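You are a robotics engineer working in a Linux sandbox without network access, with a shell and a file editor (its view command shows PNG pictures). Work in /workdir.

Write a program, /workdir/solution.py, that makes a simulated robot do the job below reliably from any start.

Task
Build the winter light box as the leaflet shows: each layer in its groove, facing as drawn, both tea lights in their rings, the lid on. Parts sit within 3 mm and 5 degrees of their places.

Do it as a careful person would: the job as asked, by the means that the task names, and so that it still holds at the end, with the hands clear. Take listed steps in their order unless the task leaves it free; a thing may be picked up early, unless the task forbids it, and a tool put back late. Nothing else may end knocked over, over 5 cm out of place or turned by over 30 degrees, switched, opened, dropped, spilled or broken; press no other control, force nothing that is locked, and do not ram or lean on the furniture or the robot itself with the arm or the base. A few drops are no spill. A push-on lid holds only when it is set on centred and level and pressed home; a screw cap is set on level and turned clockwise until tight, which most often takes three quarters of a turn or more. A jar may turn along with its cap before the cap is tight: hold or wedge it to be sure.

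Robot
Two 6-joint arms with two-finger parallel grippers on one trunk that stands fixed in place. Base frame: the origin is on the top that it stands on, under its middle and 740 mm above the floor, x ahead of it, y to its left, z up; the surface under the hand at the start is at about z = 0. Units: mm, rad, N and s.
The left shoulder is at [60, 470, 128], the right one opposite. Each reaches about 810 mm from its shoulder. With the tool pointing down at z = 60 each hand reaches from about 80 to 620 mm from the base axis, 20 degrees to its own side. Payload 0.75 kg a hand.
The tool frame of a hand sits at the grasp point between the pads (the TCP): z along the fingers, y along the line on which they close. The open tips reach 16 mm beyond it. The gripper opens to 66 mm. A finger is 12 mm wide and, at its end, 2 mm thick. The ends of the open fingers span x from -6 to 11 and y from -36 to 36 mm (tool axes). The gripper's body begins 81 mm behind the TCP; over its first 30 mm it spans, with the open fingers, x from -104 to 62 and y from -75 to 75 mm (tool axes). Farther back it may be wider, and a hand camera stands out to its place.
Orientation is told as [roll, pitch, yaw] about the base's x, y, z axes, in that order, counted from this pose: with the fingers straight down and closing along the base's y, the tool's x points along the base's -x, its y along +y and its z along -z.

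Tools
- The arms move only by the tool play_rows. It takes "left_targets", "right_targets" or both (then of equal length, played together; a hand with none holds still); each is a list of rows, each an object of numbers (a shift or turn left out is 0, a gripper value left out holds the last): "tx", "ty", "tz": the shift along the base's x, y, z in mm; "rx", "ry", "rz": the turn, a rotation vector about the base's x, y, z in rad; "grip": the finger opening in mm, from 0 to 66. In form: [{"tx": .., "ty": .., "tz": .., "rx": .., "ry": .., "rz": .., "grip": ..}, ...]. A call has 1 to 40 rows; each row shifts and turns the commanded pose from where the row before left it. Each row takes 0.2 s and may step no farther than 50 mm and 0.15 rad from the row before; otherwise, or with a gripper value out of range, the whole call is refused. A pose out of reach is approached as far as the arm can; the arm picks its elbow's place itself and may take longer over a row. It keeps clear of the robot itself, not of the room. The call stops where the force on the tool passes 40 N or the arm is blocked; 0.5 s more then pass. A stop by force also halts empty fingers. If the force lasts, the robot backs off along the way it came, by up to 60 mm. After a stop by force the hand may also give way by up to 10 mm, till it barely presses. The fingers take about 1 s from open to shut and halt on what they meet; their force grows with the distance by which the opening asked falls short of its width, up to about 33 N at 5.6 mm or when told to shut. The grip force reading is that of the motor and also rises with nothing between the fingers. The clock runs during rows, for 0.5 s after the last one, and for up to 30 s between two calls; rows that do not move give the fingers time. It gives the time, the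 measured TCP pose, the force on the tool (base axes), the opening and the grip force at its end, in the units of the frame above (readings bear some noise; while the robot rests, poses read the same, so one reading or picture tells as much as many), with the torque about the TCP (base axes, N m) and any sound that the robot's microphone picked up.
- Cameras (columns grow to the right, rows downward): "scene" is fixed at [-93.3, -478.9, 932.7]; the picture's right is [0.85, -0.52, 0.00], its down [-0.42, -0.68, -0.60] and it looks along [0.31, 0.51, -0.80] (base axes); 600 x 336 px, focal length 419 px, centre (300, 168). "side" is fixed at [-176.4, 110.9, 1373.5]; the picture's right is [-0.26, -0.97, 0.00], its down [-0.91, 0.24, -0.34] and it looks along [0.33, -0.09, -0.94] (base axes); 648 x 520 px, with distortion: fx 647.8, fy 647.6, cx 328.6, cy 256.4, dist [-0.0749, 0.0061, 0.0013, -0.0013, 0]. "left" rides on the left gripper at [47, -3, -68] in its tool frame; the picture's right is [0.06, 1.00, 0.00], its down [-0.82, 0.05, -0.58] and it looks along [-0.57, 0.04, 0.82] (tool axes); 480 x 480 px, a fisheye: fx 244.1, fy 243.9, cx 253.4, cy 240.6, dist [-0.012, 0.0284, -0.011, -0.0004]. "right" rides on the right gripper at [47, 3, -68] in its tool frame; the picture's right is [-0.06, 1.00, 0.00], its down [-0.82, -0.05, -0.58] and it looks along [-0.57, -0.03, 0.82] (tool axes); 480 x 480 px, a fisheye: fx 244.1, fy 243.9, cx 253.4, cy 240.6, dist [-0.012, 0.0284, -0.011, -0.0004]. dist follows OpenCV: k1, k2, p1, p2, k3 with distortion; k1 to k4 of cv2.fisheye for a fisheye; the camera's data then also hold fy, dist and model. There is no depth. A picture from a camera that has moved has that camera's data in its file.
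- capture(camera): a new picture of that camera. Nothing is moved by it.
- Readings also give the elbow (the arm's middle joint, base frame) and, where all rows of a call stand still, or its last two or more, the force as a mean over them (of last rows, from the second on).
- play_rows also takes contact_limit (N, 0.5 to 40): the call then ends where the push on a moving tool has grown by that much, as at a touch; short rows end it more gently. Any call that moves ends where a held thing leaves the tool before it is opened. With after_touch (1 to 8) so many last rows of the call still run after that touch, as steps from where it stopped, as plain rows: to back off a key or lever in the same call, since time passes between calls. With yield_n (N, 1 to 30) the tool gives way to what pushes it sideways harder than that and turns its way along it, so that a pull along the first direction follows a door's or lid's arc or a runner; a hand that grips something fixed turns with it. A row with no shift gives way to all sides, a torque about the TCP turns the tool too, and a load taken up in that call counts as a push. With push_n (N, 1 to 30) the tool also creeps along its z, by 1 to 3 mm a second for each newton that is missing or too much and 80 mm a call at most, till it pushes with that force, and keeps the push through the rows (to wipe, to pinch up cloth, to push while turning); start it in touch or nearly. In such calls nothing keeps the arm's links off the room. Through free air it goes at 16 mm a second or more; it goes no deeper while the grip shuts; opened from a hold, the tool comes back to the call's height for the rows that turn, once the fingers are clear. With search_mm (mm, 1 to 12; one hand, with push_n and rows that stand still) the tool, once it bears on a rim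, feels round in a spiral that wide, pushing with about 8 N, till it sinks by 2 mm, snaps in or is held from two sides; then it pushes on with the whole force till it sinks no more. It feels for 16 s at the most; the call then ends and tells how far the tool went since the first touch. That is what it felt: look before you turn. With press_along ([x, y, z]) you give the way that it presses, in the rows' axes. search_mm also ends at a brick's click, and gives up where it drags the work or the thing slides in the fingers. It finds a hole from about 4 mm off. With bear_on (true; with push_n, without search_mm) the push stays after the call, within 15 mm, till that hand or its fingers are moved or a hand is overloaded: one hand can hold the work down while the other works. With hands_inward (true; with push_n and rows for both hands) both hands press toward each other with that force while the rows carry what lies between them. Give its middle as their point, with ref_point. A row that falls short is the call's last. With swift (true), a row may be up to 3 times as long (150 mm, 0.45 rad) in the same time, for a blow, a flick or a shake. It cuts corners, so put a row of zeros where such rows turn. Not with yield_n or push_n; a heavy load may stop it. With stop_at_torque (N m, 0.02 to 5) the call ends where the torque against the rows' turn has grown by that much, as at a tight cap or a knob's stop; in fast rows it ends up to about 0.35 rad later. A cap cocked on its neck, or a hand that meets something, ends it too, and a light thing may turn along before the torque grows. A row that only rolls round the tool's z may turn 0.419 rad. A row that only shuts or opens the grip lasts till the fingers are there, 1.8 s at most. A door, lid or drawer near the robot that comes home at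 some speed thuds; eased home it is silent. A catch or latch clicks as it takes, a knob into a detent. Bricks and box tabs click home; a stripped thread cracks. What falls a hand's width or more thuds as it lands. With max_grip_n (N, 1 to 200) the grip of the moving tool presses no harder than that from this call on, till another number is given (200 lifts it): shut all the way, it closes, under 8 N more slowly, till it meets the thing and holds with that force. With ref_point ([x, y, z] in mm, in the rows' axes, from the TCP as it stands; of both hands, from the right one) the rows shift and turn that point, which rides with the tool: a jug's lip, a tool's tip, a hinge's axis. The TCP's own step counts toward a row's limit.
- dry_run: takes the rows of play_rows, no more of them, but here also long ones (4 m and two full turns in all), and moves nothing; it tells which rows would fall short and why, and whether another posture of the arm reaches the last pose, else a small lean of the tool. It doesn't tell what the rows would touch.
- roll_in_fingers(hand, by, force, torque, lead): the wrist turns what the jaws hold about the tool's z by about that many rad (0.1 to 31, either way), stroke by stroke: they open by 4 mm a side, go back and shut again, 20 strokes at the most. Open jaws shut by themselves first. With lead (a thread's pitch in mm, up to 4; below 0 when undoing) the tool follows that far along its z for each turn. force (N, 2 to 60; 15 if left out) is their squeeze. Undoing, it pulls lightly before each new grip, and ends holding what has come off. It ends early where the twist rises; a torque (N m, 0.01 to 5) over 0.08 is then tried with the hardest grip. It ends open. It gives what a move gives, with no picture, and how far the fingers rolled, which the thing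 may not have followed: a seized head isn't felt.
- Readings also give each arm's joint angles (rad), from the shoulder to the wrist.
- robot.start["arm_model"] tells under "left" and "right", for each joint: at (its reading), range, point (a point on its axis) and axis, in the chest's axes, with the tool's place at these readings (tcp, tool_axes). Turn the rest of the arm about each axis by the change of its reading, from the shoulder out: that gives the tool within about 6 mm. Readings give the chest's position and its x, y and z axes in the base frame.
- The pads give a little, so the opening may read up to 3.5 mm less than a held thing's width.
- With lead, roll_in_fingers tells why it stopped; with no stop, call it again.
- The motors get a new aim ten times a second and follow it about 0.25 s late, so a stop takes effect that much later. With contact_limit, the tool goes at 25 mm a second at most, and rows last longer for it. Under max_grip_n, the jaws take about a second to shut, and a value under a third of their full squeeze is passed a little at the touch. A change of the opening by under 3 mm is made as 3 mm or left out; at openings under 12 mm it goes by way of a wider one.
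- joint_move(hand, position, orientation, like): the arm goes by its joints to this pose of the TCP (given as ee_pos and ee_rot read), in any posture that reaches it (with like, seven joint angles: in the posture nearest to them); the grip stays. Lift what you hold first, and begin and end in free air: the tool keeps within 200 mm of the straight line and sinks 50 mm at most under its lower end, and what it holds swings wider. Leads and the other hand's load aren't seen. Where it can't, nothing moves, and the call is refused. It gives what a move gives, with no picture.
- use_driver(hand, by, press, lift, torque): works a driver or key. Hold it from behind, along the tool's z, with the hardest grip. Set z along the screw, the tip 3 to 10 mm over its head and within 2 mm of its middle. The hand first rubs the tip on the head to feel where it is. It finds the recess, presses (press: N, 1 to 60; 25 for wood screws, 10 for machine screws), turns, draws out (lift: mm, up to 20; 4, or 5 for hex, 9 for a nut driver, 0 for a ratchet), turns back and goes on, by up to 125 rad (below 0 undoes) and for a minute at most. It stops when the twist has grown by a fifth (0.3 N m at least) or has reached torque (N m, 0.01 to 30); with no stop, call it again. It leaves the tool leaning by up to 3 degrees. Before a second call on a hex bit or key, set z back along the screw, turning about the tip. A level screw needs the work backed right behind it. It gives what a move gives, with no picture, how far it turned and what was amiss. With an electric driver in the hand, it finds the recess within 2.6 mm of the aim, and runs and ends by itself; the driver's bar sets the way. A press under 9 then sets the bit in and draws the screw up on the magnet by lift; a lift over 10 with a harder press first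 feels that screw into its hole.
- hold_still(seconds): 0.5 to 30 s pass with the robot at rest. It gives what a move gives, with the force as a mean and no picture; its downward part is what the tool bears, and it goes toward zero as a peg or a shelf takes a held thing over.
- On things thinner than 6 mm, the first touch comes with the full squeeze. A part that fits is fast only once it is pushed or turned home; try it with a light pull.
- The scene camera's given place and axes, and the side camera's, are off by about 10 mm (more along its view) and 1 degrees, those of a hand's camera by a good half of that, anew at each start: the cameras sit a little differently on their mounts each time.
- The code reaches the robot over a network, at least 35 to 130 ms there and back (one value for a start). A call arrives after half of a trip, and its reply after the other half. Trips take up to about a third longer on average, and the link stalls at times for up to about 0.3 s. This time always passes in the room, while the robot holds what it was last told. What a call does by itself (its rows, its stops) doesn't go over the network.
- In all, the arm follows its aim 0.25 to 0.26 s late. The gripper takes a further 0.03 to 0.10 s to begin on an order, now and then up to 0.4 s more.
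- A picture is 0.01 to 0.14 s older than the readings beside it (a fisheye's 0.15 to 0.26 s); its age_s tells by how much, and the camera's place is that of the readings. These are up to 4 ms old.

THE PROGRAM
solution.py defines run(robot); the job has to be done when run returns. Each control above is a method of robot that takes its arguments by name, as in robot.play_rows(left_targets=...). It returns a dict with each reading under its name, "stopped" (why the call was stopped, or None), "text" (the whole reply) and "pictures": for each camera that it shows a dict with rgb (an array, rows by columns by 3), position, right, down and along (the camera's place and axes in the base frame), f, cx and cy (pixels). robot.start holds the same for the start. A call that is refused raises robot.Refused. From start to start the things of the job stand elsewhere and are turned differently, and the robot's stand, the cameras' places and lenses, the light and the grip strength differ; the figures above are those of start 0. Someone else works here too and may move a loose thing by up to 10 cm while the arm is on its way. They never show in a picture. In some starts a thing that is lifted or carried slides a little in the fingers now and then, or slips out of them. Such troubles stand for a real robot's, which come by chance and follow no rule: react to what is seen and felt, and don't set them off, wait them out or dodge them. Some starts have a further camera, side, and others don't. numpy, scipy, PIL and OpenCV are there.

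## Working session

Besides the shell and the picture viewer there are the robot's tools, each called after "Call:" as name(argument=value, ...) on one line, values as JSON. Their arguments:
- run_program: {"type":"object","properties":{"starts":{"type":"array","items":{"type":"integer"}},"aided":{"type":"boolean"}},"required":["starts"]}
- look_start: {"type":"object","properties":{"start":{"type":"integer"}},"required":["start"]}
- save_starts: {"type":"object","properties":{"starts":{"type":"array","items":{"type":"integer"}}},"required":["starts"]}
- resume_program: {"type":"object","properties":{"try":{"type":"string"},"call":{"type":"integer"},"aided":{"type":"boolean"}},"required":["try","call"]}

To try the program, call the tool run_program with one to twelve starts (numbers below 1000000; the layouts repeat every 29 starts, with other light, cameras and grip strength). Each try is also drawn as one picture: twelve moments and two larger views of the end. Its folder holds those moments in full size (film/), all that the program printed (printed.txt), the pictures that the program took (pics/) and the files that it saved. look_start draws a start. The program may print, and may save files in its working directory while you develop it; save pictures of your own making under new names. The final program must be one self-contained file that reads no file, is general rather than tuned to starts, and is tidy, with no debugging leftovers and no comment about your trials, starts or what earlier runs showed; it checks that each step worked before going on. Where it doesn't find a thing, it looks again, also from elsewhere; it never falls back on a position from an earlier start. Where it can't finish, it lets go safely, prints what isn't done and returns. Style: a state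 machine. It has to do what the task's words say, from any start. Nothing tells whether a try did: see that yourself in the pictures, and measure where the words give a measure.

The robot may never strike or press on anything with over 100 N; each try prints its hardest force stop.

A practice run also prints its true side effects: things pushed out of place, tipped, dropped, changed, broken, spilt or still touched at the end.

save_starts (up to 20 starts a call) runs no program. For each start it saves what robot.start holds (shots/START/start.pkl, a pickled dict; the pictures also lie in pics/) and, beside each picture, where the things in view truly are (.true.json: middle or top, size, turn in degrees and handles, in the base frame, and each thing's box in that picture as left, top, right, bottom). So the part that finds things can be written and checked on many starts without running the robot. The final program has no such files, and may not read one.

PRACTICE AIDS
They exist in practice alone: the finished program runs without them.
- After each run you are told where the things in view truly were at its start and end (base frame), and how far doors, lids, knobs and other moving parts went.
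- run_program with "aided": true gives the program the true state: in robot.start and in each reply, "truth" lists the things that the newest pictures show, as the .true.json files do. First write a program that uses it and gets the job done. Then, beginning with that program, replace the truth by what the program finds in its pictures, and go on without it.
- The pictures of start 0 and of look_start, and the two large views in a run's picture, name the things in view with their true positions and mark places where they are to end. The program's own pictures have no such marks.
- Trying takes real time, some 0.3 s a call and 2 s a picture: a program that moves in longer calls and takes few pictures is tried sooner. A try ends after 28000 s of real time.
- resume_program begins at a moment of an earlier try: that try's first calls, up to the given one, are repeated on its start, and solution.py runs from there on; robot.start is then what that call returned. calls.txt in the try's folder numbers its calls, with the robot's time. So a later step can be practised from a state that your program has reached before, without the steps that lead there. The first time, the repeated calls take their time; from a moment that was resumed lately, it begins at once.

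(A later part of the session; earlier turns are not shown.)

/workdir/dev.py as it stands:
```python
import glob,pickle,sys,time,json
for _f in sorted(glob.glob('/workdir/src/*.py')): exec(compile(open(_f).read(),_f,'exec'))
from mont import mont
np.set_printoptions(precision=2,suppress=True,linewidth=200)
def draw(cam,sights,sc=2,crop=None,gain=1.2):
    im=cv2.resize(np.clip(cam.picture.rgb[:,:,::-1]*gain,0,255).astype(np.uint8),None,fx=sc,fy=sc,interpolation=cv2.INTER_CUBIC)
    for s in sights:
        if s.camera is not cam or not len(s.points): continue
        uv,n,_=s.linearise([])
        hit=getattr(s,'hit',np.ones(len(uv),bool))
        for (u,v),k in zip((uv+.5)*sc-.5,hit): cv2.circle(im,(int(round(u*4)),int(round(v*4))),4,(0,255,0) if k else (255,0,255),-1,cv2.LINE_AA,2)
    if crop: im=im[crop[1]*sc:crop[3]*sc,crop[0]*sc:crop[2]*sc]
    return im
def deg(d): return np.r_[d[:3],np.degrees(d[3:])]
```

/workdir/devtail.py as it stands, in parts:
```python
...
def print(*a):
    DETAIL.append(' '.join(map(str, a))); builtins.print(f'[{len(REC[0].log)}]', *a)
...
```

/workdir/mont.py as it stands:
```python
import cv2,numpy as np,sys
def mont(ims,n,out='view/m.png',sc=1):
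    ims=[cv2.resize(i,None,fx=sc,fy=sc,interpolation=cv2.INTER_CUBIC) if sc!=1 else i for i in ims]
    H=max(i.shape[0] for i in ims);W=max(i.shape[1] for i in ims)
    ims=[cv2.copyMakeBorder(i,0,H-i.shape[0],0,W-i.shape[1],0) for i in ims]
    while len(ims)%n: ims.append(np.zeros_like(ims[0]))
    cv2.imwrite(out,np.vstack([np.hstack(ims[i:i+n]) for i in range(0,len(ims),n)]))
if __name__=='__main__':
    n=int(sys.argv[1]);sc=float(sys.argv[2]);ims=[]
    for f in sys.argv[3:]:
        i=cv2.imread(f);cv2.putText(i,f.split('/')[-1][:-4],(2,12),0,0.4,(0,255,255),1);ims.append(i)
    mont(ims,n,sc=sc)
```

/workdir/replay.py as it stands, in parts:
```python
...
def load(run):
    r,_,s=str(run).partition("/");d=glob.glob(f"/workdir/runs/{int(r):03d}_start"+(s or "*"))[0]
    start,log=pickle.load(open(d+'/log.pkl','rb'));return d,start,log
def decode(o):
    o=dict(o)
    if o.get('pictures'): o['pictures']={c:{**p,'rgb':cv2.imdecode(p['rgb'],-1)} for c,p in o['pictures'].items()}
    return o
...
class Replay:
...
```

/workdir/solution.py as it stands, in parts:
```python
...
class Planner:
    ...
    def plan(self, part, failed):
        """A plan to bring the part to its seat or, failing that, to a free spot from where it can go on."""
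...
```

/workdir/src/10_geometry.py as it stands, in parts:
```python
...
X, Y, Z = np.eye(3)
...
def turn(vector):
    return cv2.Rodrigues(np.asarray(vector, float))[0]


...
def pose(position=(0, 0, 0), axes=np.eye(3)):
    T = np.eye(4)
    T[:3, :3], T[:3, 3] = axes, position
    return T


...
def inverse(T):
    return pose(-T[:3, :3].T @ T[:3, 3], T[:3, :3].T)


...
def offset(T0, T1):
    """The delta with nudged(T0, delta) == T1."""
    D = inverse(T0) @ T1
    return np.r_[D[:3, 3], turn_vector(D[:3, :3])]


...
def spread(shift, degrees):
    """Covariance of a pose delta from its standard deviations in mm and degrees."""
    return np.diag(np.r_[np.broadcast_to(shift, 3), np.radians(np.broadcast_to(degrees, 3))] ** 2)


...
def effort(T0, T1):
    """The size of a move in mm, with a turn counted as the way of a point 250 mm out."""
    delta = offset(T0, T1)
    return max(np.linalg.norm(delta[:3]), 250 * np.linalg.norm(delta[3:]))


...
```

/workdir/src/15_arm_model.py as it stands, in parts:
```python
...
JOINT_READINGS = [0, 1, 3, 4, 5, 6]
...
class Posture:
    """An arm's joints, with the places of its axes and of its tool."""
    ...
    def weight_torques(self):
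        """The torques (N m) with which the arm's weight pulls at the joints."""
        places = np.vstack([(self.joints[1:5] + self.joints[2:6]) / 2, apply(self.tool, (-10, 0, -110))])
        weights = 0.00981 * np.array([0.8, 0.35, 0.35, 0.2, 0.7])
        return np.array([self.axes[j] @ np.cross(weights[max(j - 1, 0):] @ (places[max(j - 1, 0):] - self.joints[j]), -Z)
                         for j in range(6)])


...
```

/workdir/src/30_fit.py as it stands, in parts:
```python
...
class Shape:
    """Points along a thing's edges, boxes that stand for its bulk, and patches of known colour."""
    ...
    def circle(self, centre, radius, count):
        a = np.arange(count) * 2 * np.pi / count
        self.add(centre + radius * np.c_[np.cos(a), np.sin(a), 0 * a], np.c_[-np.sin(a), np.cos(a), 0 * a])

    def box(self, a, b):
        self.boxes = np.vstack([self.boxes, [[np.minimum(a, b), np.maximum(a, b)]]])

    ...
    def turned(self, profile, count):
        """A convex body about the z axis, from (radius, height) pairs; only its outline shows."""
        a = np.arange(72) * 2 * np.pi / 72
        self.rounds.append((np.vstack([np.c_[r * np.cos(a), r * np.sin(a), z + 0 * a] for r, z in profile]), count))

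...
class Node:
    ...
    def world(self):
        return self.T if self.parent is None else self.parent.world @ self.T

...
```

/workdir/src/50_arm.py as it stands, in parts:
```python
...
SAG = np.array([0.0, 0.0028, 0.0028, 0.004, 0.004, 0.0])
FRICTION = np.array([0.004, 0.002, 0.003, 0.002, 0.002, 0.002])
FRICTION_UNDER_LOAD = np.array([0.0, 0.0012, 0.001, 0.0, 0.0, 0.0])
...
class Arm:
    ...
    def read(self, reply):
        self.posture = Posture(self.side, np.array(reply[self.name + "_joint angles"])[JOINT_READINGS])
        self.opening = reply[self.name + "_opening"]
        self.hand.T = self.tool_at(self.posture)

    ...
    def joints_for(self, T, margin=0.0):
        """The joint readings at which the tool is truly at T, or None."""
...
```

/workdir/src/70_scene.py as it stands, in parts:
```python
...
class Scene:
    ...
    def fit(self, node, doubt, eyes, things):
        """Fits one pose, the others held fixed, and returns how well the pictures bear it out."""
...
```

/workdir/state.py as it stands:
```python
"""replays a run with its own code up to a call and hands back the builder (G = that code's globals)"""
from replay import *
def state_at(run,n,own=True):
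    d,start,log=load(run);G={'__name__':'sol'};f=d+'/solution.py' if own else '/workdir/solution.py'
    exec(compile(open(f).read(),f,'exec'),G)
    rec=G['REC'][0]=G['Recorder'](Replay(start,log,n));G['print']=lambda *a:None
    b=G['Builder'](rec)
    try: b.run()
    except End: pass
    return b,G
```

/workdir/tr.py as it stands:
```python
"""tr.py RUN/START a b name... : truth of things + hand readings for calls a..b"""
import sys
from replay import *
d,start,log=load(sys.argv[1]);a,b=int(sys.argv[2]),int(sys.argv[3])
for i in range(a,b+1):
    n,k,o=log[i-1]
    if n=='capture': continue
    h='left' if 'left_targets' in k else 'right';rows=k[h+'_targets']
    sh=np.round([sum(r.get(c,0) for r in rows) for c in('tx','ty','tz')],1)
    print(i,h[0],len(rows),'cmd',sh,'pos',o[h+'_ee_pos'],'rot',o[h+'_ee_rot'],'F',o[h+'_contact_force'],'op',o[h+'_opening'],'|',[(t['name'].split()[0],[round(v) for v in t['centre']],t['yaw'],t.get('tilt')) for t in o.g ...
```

View /workdir/view/m.png

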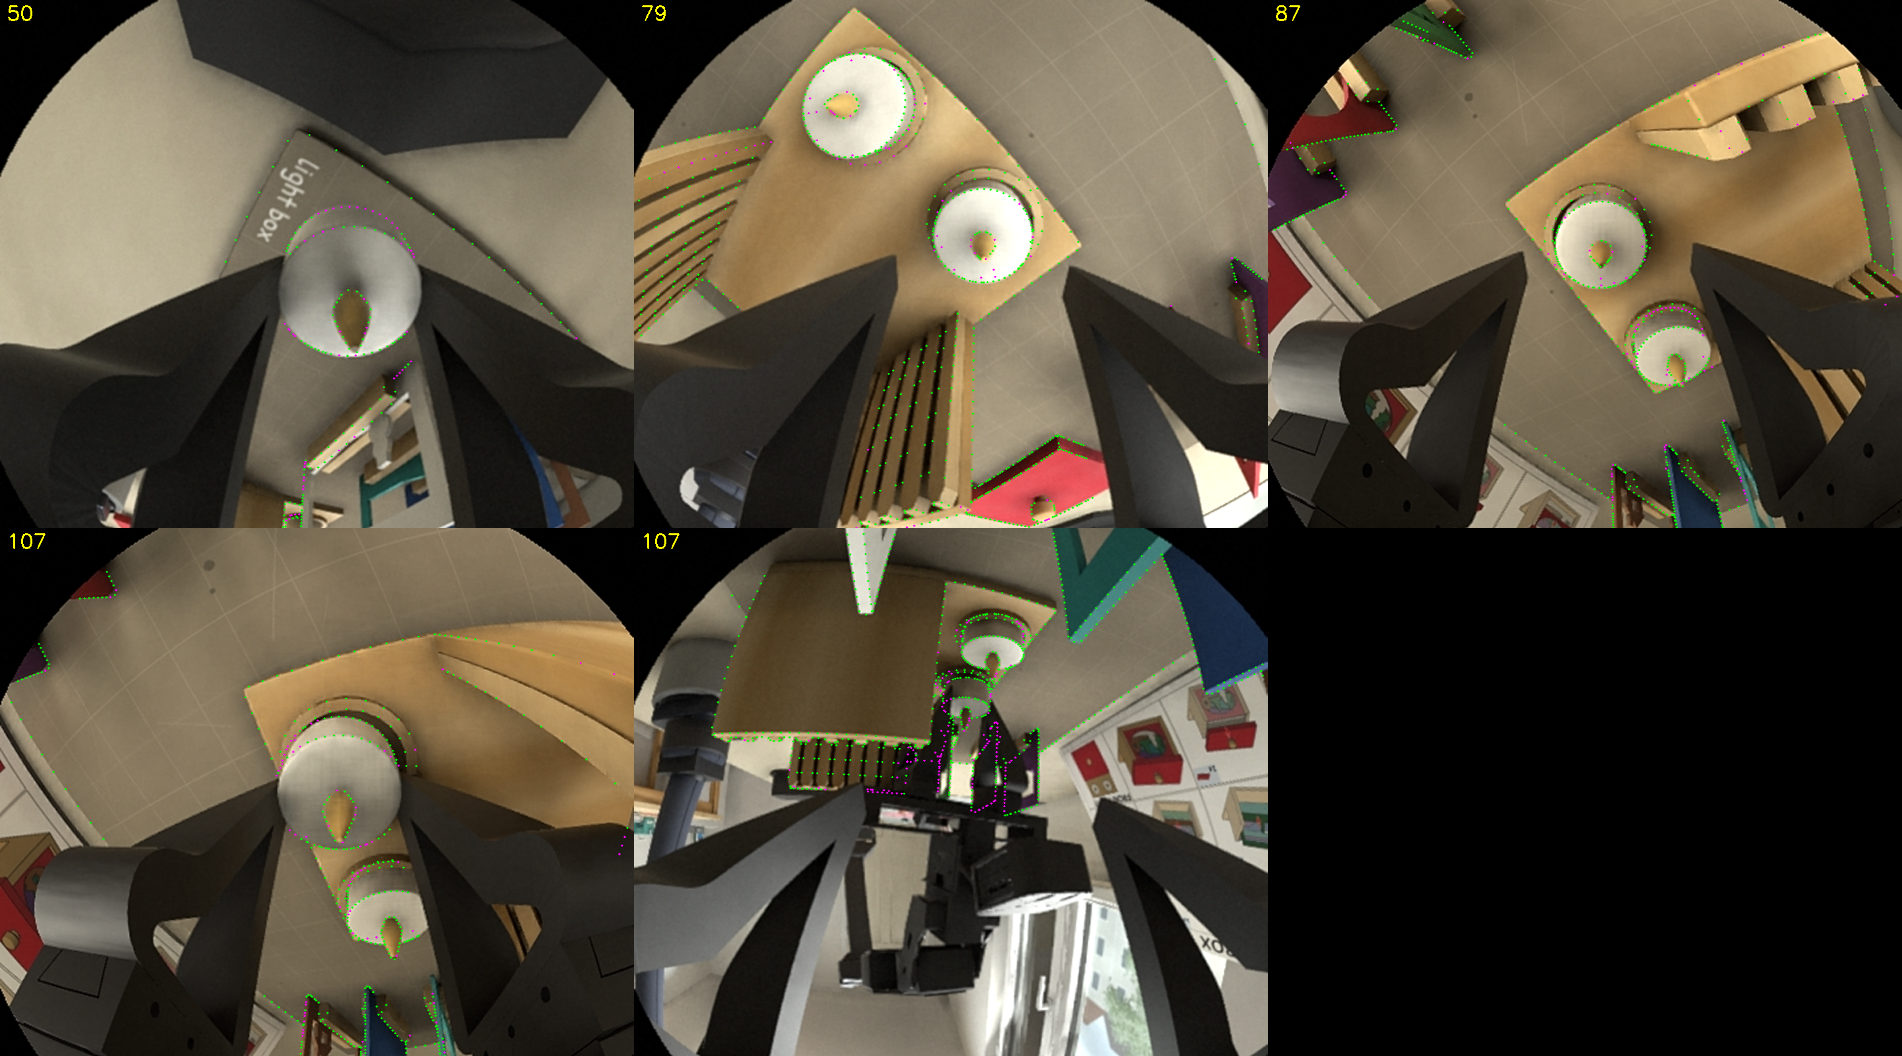

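```bash
cd /workdir && cat > t16.py <<'EOF'
from state import *
import copy
def test(run,n,idx):
    b,G=state_at(run,n);globals().update({k:v for k,v in G.items() if k not in ("print","__name__","run")})
    sc=b.scene;p=sc.lights[idx];T0=p.T
    if p.parent is sc.case: T0=p.seat
    print(run,n,p.name,'parent',type(p.parent).__name__,[a.opening for a in b.arms])
    for r in (18.75,18.25,17.75,17.25):
        out=''
        for h in (17.7,16.7):
            s=Shape();s.turned([(r,0),(r,h)],70);s.circle(h*Z,r,50);s.turned([(2.6,h),(4.45,24.2),(1,37)],24)
            s.box((-16,-7.5,0),(16,7.5,h-.2));s.box((-7.5,-16,0),(7.5,16,h-.2));s.box((-2,-2,17),(2,2,31))
            p.shape=s;p.T=T0
            sup=sc.fit(p,spread((2,2,3),(2,2,.01)),sc.eyes,[p])
            d=offset(sc.case.world@p.seat,p.world)
            out+='  r %.2f h %.1f sup %.2f at %s'%(r,h,sup,(inverse(sc.case.world@p.seat)@p.world)[:3,3].round(1))
        print(out)
test('13/4',79,1);test('13/4',79,0);test('13/4',107,1);test('13/13',[int(l.split()[0][5:]) for l in open('runs/013_start13/detail.txt').read().split('== check right tea')[1].split('\n')[1:2]][0],1)
d,start,log=load('13/4');print([t for t in log[78][2]['truth'] if 'tea' in t['name']])
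EOF
python t16.py; grep -H "== carry .* l[ai][yd]" runs/01[23]*/detail.txt | awk '{a=$(NF-1);b=$NF;gsub(/[\[,\]]/,"",a);gsub(/[\[,\]]/,"",b);m=(a+0<b+0)?a:b; if($3=="lid")m=(a>15&&a<24)?a:b; printf "%s %s %s\n",$1,$3,m}' | awk '{s[$1]=s[$1]" "$3} END{for(k in s)print k,s[k]}'
```

```text
13/4 79 right tea light parent Node [46.6, 65.9]
  r 18.75 h 17.7 sup 0.89 at [-1.7 -0.9 -3.1]  r 18.75 h 16.7 sup 0.92 at [-1.7 -0.8 -2. ]
  r 18.25 h 17.7 sup 0.93 at [-0.9  0.4  0.2]  r 18.25 h 16.7 sup 0.89 at [-0.9  0.4  1.2]
  r 17.75 h 17.7 sup 0.92 at [-0.3  1.1  3. ]  r 17.75 h 16.7 sup 0.88 at [-0.3  1.1  3.9]
  r 17.25 h 17.7 sup 0.91 at [0.3 1.9 5.8]  r 17.25 h 16.7 sup 0.86 at [0.3 1.9 6.8]
13/4 79 left tea light parent Node [46.6, 65.9]
  r 18.75 h 17.7 sup 0.93 at [-0.4 -0.   0.1]  r 18.75 h 16.7 sup 0.97 at [-0.2 -0.1  1.2]
  r 18.25 h 17.7 sup 0.96 at [ 0.3 -0.8  2.9]  r 18.25 h 16.7 sup 0.95 at [ 0.4 -0.9  3.9]
  r 17.75 h 17.7 sup 0.94 at [ 0.9 -1.6  5.7]  r 17.75 h 16.7 sup 0.94 at [ 1.  -1.7  6.7]
  r 17.25 h 17.7 sup 0.92 at [ 1.5 -2.4  8.5]  r 17.25 h 16.7 sup 0.93 at [ 1.5 -2.5  9.5]
13/4 107 right tea light parent Node [65.5, 33.7]
  r 18.75 h 17.7 sup 0.73 at [ 1.7 -0.1  8.4]  r 18.75 h 16.7 sup 0.68 at [ 2.6 -0.3  9. ]
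  r 18.25 h 17.7 sup 0.77 at [ 2.2 -0.4  8.5]  r 18.25 h 16.7 sup 0.70 at [ 2.2 -0.2  9.2]
  r 17.75 h 17.7 sup 0.66 at [ 2.  -1.1  8.5]  r 17.75 h 16.7 sup 0.64 at [ 1.9 -1.2  8.8]
  r 17.25 h 17.7 sup 0.58 at [ 1.8 -1.8  8.2]  r 17.25 h 16.7 sup 0.57 at [ 1.8 -1.9  8.3]
13/13 118 right tea light parent Node [65.9, 46.6]
  r 18.75 h 17.7 sup 0.89 at [0.7 0.3 0.2]  r 18.75 h 16.7 sup 0.92 at [0.7 0.3 1.1]
  r 18.25 h 17.7 sup 0.85 at [ 0.5 -0.2  1.8]  r 18.25 h 16.7 sup 0.84 at [ 0.5 -0.2  2.7]
  r 17.75 h 17.7 sup 0.83 at [ 0.1 -1.5  5.7]  r 17.75 h 16.7 sup 0.81 at [ 0.1 -1.6  6.6]
  r 17.25 h 17.7 sup 0.70 at [-0.  -2.3  8. ]  r 17.25 h 16.7 sup 0.68 at [-0.1 -2.3  8.9]
[{'name': 'teal hill layer', 'centre': [228.0, 230.0, 52.0], 'size': [126.0, 3.0, 92.0], 'yaw': -90.0, 'tilt': 0, 'foot_top_z': [6.0, 98.0]}, {'name': 'battery tea light', 'centre': [229.0, 64.0, 33.0], 'size': [38.0, 38.0, 37.0], 'yaw': 60.0, 'tilt': 0, 'foot_top_z': [14.0, 51.0]}, {'name': 'battery tea light', 'centre': [228.0, -4.0, 33.0], 'size': [38.0, 38.0, 37.0], 'yaw': -70.0, 'tilt': 0, 'foot_top_z': [14.0, 51.0]}]
runs/013_start6/detail.txt:==  2.0 2.0 2.0 2.0 2.0 2.0 2.0
runs/013_start1/detail.txt:==  1.9 1.9 1.9 1.9 1.9 1.9 1.9
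runs/013_start7/detail.txt:==  1.7 1.7 1.7 1.7 1.7 1.7 1.7
runs/013_start2/detail.txt:==  1.9 1.9 1.9 1.9 1.9 1.9 1.9
runs/013_start21/detail.txt:==  1.8 1.8 1.8 1.8 1.8 1.8 1.8 1.8
runs/013_start11/detail.txt:==  1.8 1.8 1.8 1.8 1.8 1.8 1.8
runs/012_start5/detail.txt:==  2.0 2.0 2.0 2.0 2.0 2.0 2.0
runs/012_start11/detail.txt:==  1.8 1.8 1.8
runs/013_start3/detail.txt:==  2.0 1.9 2.0 2.0 2.0 2.0 1.9
runs/012_start0/detail.txt:==  1.9 1.9 1.9 1.9 1.9 1.9 1.9
runs/013_start4/detail.txt:==  1.9 1.9 1.9 1.9 1.9 1.9 1.9 2.2
runs/013_start13/detail.txt:==  1.9 1.9 1.9 1.9 1.9 1.9 1.9
```

```bash
cd /workdir && cat > t17.py <<'EOF'
from state import *
import re
for run in sys.argv[1:]:
    d,start,log=load(run);txt=open(d+'/detail.txt').read()
    calls=[int(m.group(1)) for m in re.finditer(r'== grasp .* light call (\d+)',txt)]
    G={'__name__':'sol'};f=d+'/solution.py';exec(compile(open(f).read(),f,'exec'),G)
    rec=G['REC'][0]=G['Recorder'](Replay(start,log,calls[-1]+1));G['print']=lambda *a:None
    B=G['Builder'];g0=B.grasp
    def grasp(self):
        p=self.part;n=len(rec.log);T=p.world
        tr=[t for t in log[n][2].get('truth',[]) if 'tea' in t['name']]
        tr=min(tr,key=lambda t:np.hypot(*(np.array(t['centre'][:2])-T[:2,3]))) if tr else None
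        print(run,p.name[:5],'fit z %.1f tilt %.1f'%(T[2,3],np.degrees(G['tilt_of'](T))),'true',tr and (tr['centre'][2]-18.5,tr['tilt']),'opening',log[n][2][self.plan.arm.name+'_opening'],'grip',log[n][2][self.plan.arm.name+'_grasp_force'],flush=True)
        return g0(self)
    B.grasp=grasp
    try: B(rec).run()
    except End: pass
EOF
(python t17.py 13/1 13/2 13/3 13/4 13/6 > /tmp/a.txt & python t17.py 13/7 13/9 13/11 13/13 13/21 > /tmp/b.txt; wait; cat /tmp/a.txt /tmp/b.txt)
```

```text
13/1 left  fit z 2.0 tilt 13.1 true (3.5, 13) opening 35.8 grip 25.8
13/1 right fit z 6.4 tilt 0.5 true (6.5, 0) opening 35.8 grip 25.7
13/2 left  fit z 6.2 tilt 0.8 true (6.5, 0) opening 35.6 grip 27.1
13/2 right fit z 6.5 tilt 0.7 true (6.5, 0) opening 35.4 grip 26.6
13/3 left  fit z 6.0 tilt 0.5 true (6.5, 0) opening 35.8 grip 23.7
13/3 right fit z 6.5 tilt 1.3 true (6.5, 0) opening 35.8 grip 23.6
13/4 left  fit z 6.6 tilt 0.9 true (6.5, 0) opening 35.5 grip 32.8
13/4 right fit z 5.7 tilt 0.7 true (6.5, 0) opening 34.0 grip 32.4
13/4 right fit z 11.0 tilt 4.8 true (14.5, 2) opening 33.7 grip 32.8
13/6 left  fit z 5.5 tilt 0.3 true (6.5, 0) opening 35.9 grip 22.9
13/6 right fit z 4.6 tilt 13.9 true (3.5, 14) opening 35.9 grip 22.7
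13/7 left  fit z 5.1 tilt 20.3 true (5.5, 19) opening 35.6 grip 33.5
13/7 right fit z 6.0 tilt 1.1 true (6.5, 0) opening 35.6 grip 33.2
13/9 left  fit z 5.0 tilt 0.5 true (6.5, 0) opening 35.8 grip 22.8
13/9 right fit z 4.0 tilt 12.2 true (3.5, 12) opening 35.9 grip 23.2
13/11 left  fit z 6.4 tilt 0.7 true (6.5, 0) opening 35.6 grip 29.5
13/11 left  fit z 6.1 tilt 0.2 true (6.5, 0) opening 35.6 grip 29.8
13/11 right fit z 7.4 tilt 1.7 true (6.5, 0) opening 35.4 grip 28.6
13/11 right fit z 5.8 tilt 0.3 true (6.5, 0) opening 35.1 grip 30.4
13/13 left  fit z 5.3 tilt 0.2 true (6.5, 0) opening 35.5 grip 33.2
13/13 left  fit z 6.3 tilt 0.3 true (6.5, 0) opening 35.7 grip 32.7
13/13 right fit z 6.5 tilt 0.9 true (6.5, 0) opening 35.7 grip 33.3
13/21 left  fit z 4.6 tilt 15.0 true (4.5, 15) opening 35.6 grip 32.1
13/21 right fit z 5.4 tilt 15.9 true (4.5, 15) opening 35.6 grip 32.9
```

```bash
cd /workdir && awk '/== approach right tea/{p=1} /== align right/{p=0} p' runs/013_start4/detail.txt | cut -c1-175 | head -8; python tr.py 13/4 40 52 "tea light" | cut -c1-230; cat > t18.py <<'EOF'
from replay import *
d,start,log=load('13/4');ims=[]
for n in map(int,sys.argv[1:]):
    o=decode(log[n-1][2]);p=list(o['pictures'].values())[0]
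    im=cv2.resize(p['rgb'][110:290,165:345,::-1],None,fx=3.5,fy=3.5,interpolation=cv2.INTER_CUBIC)
    im=np.clip(im*1.15,0,255).astype(np.uint8);cv2.putText(im,str(n),(10,30),0,1,(0,255,255),2);ims.append(im)
mont(ims,3,sc=1)
EOF
grep -n "look#" runs/013_start4/detail.txt | head -14 | cut -c1-60
```

```text
== approach right tea light call 39 t=68.6 open [47.4, 65.9]
   look#44 | l 1.3,0.2 k0.68/53 c0.86/78 p0.97/103 | c 0.0 -0.0 0.2 dp 0.8 -0.6 -0.6 -0.6 -3.0 -0.0
   look#46 | l 0.5,0.1 k0.82/51 c0.90/52 p0.91/118 | c -0.6 -0.4 -0.1 dp 0.0 0.2 0.1 1.0 0.2 -0.0
   plan left cost 5.3 seat [ 54. -34.  14.] tool z [ 0. -0. -1.] x [ 0.69  0.73 -0.  ]
== grasp right tea light call 47 t=84.5 open [54.0, 65.9]
   look#50 | l 1.8,0.1 k0.95/55 c0.74/47 p0.64/92 | c -0.6 0.3 -0.2 dp 0.4 -0.3 -1.5 -0.4 -0.4 0.1
== carry right tea light call 50 t=88.2 open [33.7, 65.9]
   look#53 | l 0.5,0.2 k0.99/73 c0.85/400 p0.69/94 | c -0.3 0.5 -0.1 dp -0.2 0.3 -0.6 -0.3 0.1 0.0
40 l 5 cmd [-0.2  2.4 50.2] pos [223.5, 57.6, 139.1] rot [-0.012, -0.033, -1.332] F [-0.3, 0.1, -5.2] op 47.4 | [('battery', [229, 64, 33], 60.0, 0), ('battery', [106, 332, 25], 5.0, 0)]
41 l 16 cmd [-125.7  265.5  -28.8] pos [101.6, 320.9, 128.0] rot [-0.066, -0.012, -1.11] F [1.7, -5.0, 3.3] op 47.4 | [('battery', [229, 64, 33], 60.0, 0), ('battery', [106, 332, 25], 5.0, 0)]
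42 l 5 cmd [  0.3   1.4 -53.2] pos [100.5, 321.2, 75.8] rot [-0.071, -0.003, -1.096] F [-0.8, -1.3, 3.9] op 47.4 | [('battery', [229, 64, 33], 60.0, 0), ('battery', [106, 332, 25], 5.0, 0)]
43 l 3 cmd [0 0 0] pos [100.0, 322.2, 74.9] rot [-0.077, 0.0, -1.097] F [-1.3, -4.5, 3.1] op 54.0 | [('battery', [229, 64, 33], 60.0, 0), ('battery', [106, 332, 25], 5.0, 0)]
45 l 6 cmd [ -0.4   1.2 -30.7] pos [101.0, 323.0, 45.4] rot [-0.037, -0.035, -1.098] F [2.0, -1.0, 3.6] op 54.0 | [('battery', [229, 64, 33], 60.0, 0), ('battery', [106, 332, 25], 5.0, 0)]
47 l 8 cmd [ -0.    0.2 -14.9] pos [100.9, 323.5, 30.6] rot [-0.019, -0.026, -1.094] F [2.1, -0.1, 3.4] op 54.0 | [('battery', [229, 64, 33], 60.0, 0), ('battery', [106, 332, 25], 5.0, 0)]
48 l 3 cmd [0 0 0] pos [100.8, 324.0, 30.1] rot [-0.019, -0.021, -1.092] F [2.6, -1.0, 0.6] op 34.0 | [('battery', [229, 64, 33], 60.0, 0), ('battery', [106, 332, 25], 6.0, 0)]
49 l 7 cmd [-1.1 -2.7 48.8] pos [98.8, 326.9, 74.4] rot [-0.021, -0.014, -1.101] F [0.0, 1.3, -6.2] op 33.7 | [('battery', [229, 64, 33], 60.0, 0), ('battery', [105, 335, 69], 6.0, 0)]
51 l 5 cmd [ 0.3  1.7 51.3] pos [98.5, 326.0, 124.2] rot [-0.023, -0.014, -1.107] F [-0.9, 0.1, -6.4] op 33.7 | [('battery', [229, 64, 33], 60.0, 0), ('battery', [105, 335, 119], 6.0, 0)]
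52 l 19 cmd [ 124.8 -334.8   24.8] pos [221.4, -10.1, 146.2] rot [0.023, -0.029, -2.388] F [-5.5, 13.1, -3.1] op 33.7 | [('battery', [229, 64, 33], 60.0, 0), ('battery', [229, -3, 139], -70.0, 0)]
2:   look#14 | l 0.4,0.0 k0.76/343 c0.88/337 p0.00/0 | r 0.4
14:   look#19 | l 2.7,0.3 k0.75/114 c0.95/105 p0.97/103 | c 
15:   look#21 | l 0.3,0.2 k0.67/90 c0.88/57 p0.91/115 | c 0.
18:   look#25 | l 0.4,0.1 k0.72/112 c0.95/83 p0.86/99 | c 0.
20:   look#29 | l 2.1,0.1 k0.96/109 c0.86/250 p0.75/100 | c 
21:   look#31 | l 0.6,0.2 k0.95/73 c0.79/155 p0.82/98 | c 0.
23:   look#33 | l 0.9,0.1 k0.96/68 c0.81/138 p0.86/99 | c 0.
26:   look#35 | l 0.5,0.0 k0.97/68 c0.78/134 p0.84/100 | c 0
30:   look#39 | l 0.8,0.1 k0.96/97 c0.79/214 p0.94/100 | c 0
33:   look#44 | l 1.3,0.2 k0.68/53 c0.86/78 p0.97/103 | c 0.
34:   look#46 | l 0.5,0.1 k0.82/51 c0.90/52 p0.91/118 | c -0
37:   look#50 | l 1.8,0.1 k0.95/55 c0.74/47 p0.64/92 | c -0.
39:   look#53 | l 0.5,0.2 k0.99/73 c0.85/400 p0.69/94 | c -0
40:   look#55 | l 0.8,0.1 k0.68/19 c0.84/248 p0.67/94 | c -0
```

```bash
cd /workdir && python t18.py 21 25 39 46 50 79
```

```text
(no output)
```

View /workdir/view/m.png

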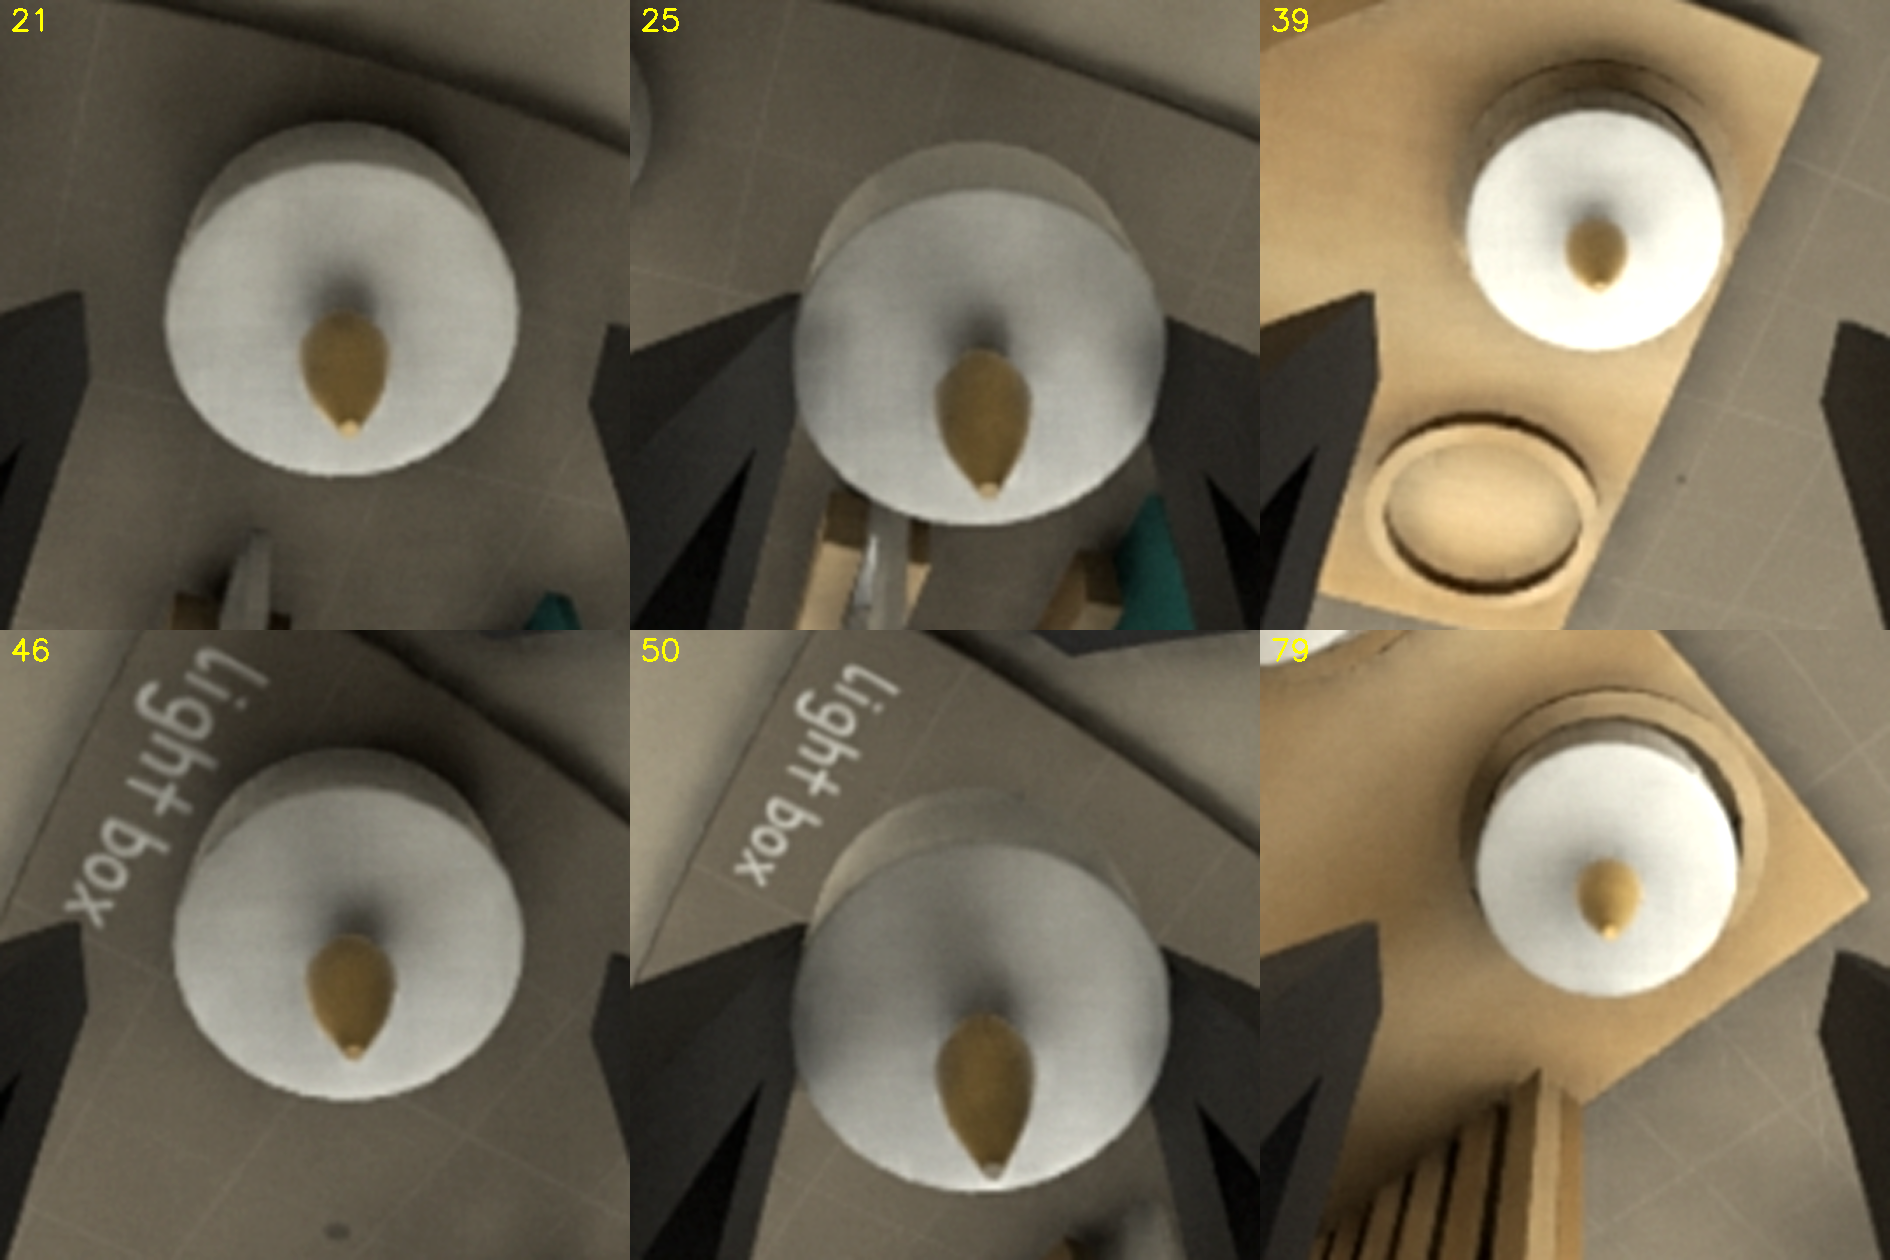

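```bash
cd /workdir && cat > t19.py <<'EOF'
from dev import *
from replay import load
from scipy.optimize import least_squares
def series(run,name):
    d,start,log=load(run);side=1 if name=='left' else -1
    rd=lambda o:np.array(o[name+'_joint angles'])[JOINT_READINGS]
    q=rd(start);T=Posture(side,q).tool;C=[];ends=[];Q=[];small=[]
    for n,k,o in log:
        if n!='play_rows' or name+'_targets' not in k: continue
        T0=T
        for r in k[name+'_targets']:
            T=pose(T[:3,3]+[r.get(c,0) for c in('tx','ty','tz')],turn([r.get(c,0) for c in('rx','ry','rz')])@T[:3,:3])
            c=joints_for(side,T,-0.3)
            C.append(C[-1] if c is None else c)
        ends.append(len(C)-1);Q.append(rd(o));small.append(0.3<effort(T0,T)<25)
    return side,np.array(C),np.array(ends),np.array(Q),np.array(small)
if __name__=='__main__':
  for run in sys.argv[1:]:
    for name in('left','right'):
        side,C,ends,Q,small=series(run,name);L=np.array([Posture(side,c).weight_torques() for c in C])
        out=[];sd=[];sd0=[]
        for j in range(6):
            def sim(p):
                F=p[0]*(FRICTION[j]+FRICTION_UNDER_LOAD[j]*np.abs(L[:,j]));u=C[:,j]+SAG[j]*L[:,j];x=u[0];X=np.empty(len(u))
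                for i in range(len(u)):
                    x=min(max(x,u[i]-F[i]),u[i]+F[i]);X[i]=x
                return np.diff(X[ends]-Q[:,j])[small[1:]]*1000
            ks=np.arange(0.2,2.2,0.1);e=[np.sqrt(np.mean(np.minimum(sim([k])**2,36))) for k in ks]
            out.append(ks[np.argmin(e)]);sd.append(min(e));sd0.append(e[8])
        print(run,name[0],small.sum(),'scale',np.array(out),'rms',np.array(sd).round(1),'was',np.array(sd0).round(1),flush=True)
EOF
(python t19.py 13/1 13/2 13/3 13/4 13/6 12/0 > /tmp/a.txt & python t19.py 13/7 13/11 13/13 13/21 12/5 > /tmp/b.txt; wait; cat /tmp/a.txt /tmp/b.txt)
```

```text
13/1 l 69 scale [1.7 1.1 1.  0.9 0.9 1.6] rms [2.3 3.3 3.8 3.3 4.  4. ] was [2.6 3.5 3.8 3.3 4.  4.1]
13/1 r 42 scale [1.1 1.2 1.3 2.1 0.2 2.1] rms [2.8 3.9 4.5 3.6 4.7 3.6] was [2.8 4.1 4.7 3.6 4.7 3.9]
13/2 l 52 scale [1.2 1.  1.1 0.3 0.5 0.7] rms [2.1 3.6 4.3 4.1 4.3 4.2] was [2.1 3.6 4.3 4.1 4.3 4.2]
13/7 l 65 scale [1.1 1.3 1.2 0.9 1.9 1.8] rms [2.3 3.5 4.3 3.8 4.6 4.1] was [2.3 3.8 4.5 3.8 4.6 4.2]
13/7 r 47 scale [1.  1.2 0.9 0.8 0.2 1.6] rms [3.1 4.2 5.  4.5 5.1 4.7] was [3.1 4.2 5.  4.5 5.2 4.7]Traceback (most recent call last):
  File "/workdir/t19.py", line 20, in <module>
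    side,C,ends,Q,small=series(run,name);L=np.array([Posture(side,c).weight_torques() for c in C])
                        ~~~~~~^^^^^^^^^^
  File "/workdir/t19.py", line 14, in series
    C.append(C[-1] if c is None else c)
             ~^^^^
IndexError: list index out of range
Traceback (most recent call last):
  File "/workdir/t19.py", line 20, in <module>
    side,C,ends,Q,small=series(run,name);L=np.array([Posture(side,c).weight_torques() for c in C])
                        ~~~~~~^^^^^^^^^^
  File "/workdir/t19.py", line 14, in series
    C.append(C[-1] if c is None else c)
             ~^^^^
IndexError: list index out of range
```

```bash
cd /workdir && cat > t20.py <<'EOF'
from dev import *
from replay import load
run,name,a,b=sys.argv[1],sys.argv[2],int(sys.argv[3]),int(sys.argv[4])
d,start,log=load(run);side=1 if name=='left' else -1
rd=lambda o:np.array(o[name+'_joint angles'])[JOINT_READINGS]
q=rd([o for n,k,o in log[:a-1] if n=='play_rows'][-1]);T=Posture(side,q).tool;c=q
for i in range(a,b+1):
    n,k,o=log[i-1]
    if n!='play_rows' or name+'_targets' not in k: continue
    for r in k[name+'_targets']:
        T=pose(T[:3,3]+[r.get(c,0) for c in('tx','ty','tz')],turn([r.get(c,0) for c in('rx','ry','rz')])@T[:3,:3])
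    c1=joints_for(side,T);q1=rd(o)
    print(i,len(k[name+'_targets']),'dc',np.round((c1-c)*1000).astype(int),'dq',np.round((q1-q)*1000).astype(int),'c-q',np.round((c1-q1)*1000).astype(int));c,q=c1,q1
print(Posture(side,q).weight_torques(),q)
EOF
python t20.py 13/4 right 100 150; python t20.py 12/5 right 490 570
```

```text
100 11 dc [  -5   99  158   -7 -221    9] dq [  -7   56  165   -2 -224    0] c-q [ 2 43 -7 -5  3  9]
105 10 dc [ 12  27  20 -13 -46  12] dq [  1  24  28 -16 -49   7] c-q [ 13  46 -15  -3   6  13]
108 6 dc [-17 -33  20  37 -22 -18] dq [ -5  -1  11  30 -15  -8] c-q [ 1 14 -6  4 -1  3]
111 5 dc [ 18  -4   4 -34   0  20] dq [  5  -7   9 -21  -7   5] c-q [ 13  17 -11  -9   6  18]
114 5 dc [-15  20 -13  27   2 -15] dq [-3  0  0 16 -5  3] c-q [  1  37 -25   1  13   0]
117 5 dc [ 17   6  -7 -30  13  11] dq [  5   0  -4 -23  15  -1] c-q [ 13  44 -28  -6  11  12]
120 3 dc [  2   7 -10  -2   6  -5] dq [  4   8 -12  -2  12   1] c-q [ 11  42 -25  -5   6   6]
123 6 dc [-22 -32  28  42 -23 -24] dq [-13  -8  17  39 -27 -21] c-q [  2  18 -14  -3   9   3]
126 6 dc [ 19  26 -18 -42   9  25] dq [  9   1  -7 -35  13  14] c-q [ 13  43 -25  -9   6  14]
129 5 dc [-18 -25  18  35 -11 -23] dq [ -9   0   4  30 -10 -14] c-q [  4  18 -11  -5   5   6]
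132 5 dc [ 18  25 -19 -35  11  19] dq [  9   2  -7 -34  12  14] c-q [ 13  41 -23  -5   4  11]
135 6 dc [-19 -26  18  38 -10 -21] dq [ -7  -2   5  32  -9 -10] c-q [ 0 17 -9  1  3  0]
138 5 dc [ 16  29 -24 -31  16  16] dq [  4  -1  -3 -25   9   5] c-q [ 12  47 -30  -5  10  12]
141 4 dc [  0 -44 -15   4  36  -6] dq [  1 -11 -25   0  42   0] c-q [ 12  14 -20   0   5   5]
142 8 dc [-18  37  37  31 -54 -12] dq [ -8   5  39  34 -64 -10] c-q [  2  46 -22  -3  15   4]
145 6 dc [ 19   9 -23 -37  22  23] dq [  7   7 -13 -34  22  10] c-q [ 14  49 -32  -6  14  17]
148 3 dc [ 5  4 -6 -7  3  5] dq [ 5  4 -5 -5  2  7] c-q [ 14  48 -33  -8  15  15]
[ 0.    7.84  3.66  0.05  0.06 -0.01] [ 1.23  0.58  1.36 -0.08  1.23  0.08]
490 8 dc [-12   4  46  -5 -41   0] dq [  2   3  49  -5 -42   5] c-q [-14   1  -3   0   1  -5]
493 3 dc [ -4 -22   3   3   5  -7] dq [-9  0  3  2  3 -4] c-q [ -9 -20  -3   0   3  -8]
496 4 dc [  9  -3 -15  -8  -7   5] dq [ 0 -3  0 -2 -7 -1] c-q [  0 -20 -18  -5   3  -1]
499 4 dc [ 5 22 -7  7  9  1] dq [ 3  0 -5  3  7  3] c-q [  2   2 -20  -1   5  -4]
502 6 dc [  1   7  33  -7 -31   2] dq [  2   1  11  -3 -24   0] c-q [ 1  7  2 -5 -2 -2]
505 4 dc [  1 -32 -50   6  52 -13] dq [  2  -3 -30   3  49 -10] c-q [ -1 -21 -18  -2   1  -4]
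506 5 dc [ -8  -8  52 -11 -54  15] dq [  0  -5  30 -10 -49  10] c-q [ -9 -25   4  -3  -4   1]
509 3 dc [ 1 -4  8  8 -2  0] dq [ 0 -4  7  2 -6  2] c-q [ -8 -25   4   3   1  -1]
512 3 dc [ 5  0  0  5  5 -5] dq [-2 -5  6  1  0  0] c-q [ -1 -20  -1   7   5  -6]
515 3 dc [  1  20 -14   2   3  -3] dq [ 2  0  0 13  4 -2] c-q [ -2   0 -15  -4   4  -7]
518 3 dc [ -9   2  -1 -10  -7   4] dq [ 0  2 -1 -9 -7  0] c-q [-10   1 -15  -5   4  -3]
521 3 dc [ 0  1  0 -3  6  1] dq [-2  2 -2 -5 12  0] c-q [ -8   0 -13  -3  -2  -1]
524 3 dc [ 9  3 -4  7 -4  1] dq [ 0  0 -2  0 -7  0] c-q [  1   3 -15   4   1   0]
527 3 dc [2 0 0 3 4 1] dq [4 0 0 7 0 5] c-q [ -1   3 -15   0   5  -5]
530 3 dc [-10   1  15  -4   1  -6] dq [ 0  0  4 -2  4  0] c-q [-11   4  -4  -3   2 -11]
533 3 dc [ -4 -21   3  -3  -5  -7] dq [ -4   0   1  -2  -4 -10] c-q [-11 -18  -3  -3   1  -7]
536 3 dc [ 9 -2 -5 -1 -4  2] dq [ 0 -2  2  0 -2  0] c-q [ -3 -17 -10  -5  -1  -5]
539 6 dc [  1  27  24  -4 -25   8] dq [  0   2  16 -10 -31   2] c-q [-2  7 -2  1  5  0]
542 5 dc [  0 -36 -65   4  66 -17] dq [  0  -2 -58   7  75 -11] c-q [ -2 -27  -9  -2  -4  -5]
543 10 dc [ 38  -9  78 -83 -71  86] dq [ 33 -18  68 -77 -71  73] c-q [  3 -18   1  -8  -4   8]
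546 4 dc [ 11  -8  10 -15  -6   8] dq [ 14 -10  16 -23 -13  13] c-q [  0 -16  -5  -1   3   2]
549 4 dc [-10  21 -16   9   7  -7] dq [0 0 0 5 2 1] c-q [-10   4 -21   3   8  -5]
552 4 dc [ -4  11 -10   4   8  -8] dq [-3  9 -9  6 14  0] c-q [-11   6 -22   2   2 -13]
555 3 dc [-1  4 -3  0 -3 -9] dq [ -2   8  -7   1  -9 -15] c-q [-10   2 -18   1   7  -7]
558 3 dc [ -1 -23  17  -4   2   3] dq [ 0  0  0 -1  7 -2] c-q [-11 -21  -1  -2   3  -3]
561 3 dc [ 7 -6  4  5 -2  6] dq [ -2 -10   9   1  -3   2] c-q [ -2 -16  -6   2   4   1]
564 3 dc [  2  23 -16  -6   6   5] dq [ 2  3 -2 -3  7  3] c-q [ -2   3 -19  -1   3   3]
567 3 dc [ 2  3 -4  0 -4  2] dq [ 0  2 -3  2 -2  0] c-q [  0   4 -20  -3   1   5]
570 6 dc [  1   5  36  -2 -30   9] dq [  2   4  12  -4 -23   7] c-q [-1  5  4 -1 -7  7]
[ 0.    6.49  3.82  0.26  0.05 -0.  ] [ 1.28  0.26  1.54 -0.31  1.26  1.36]
```

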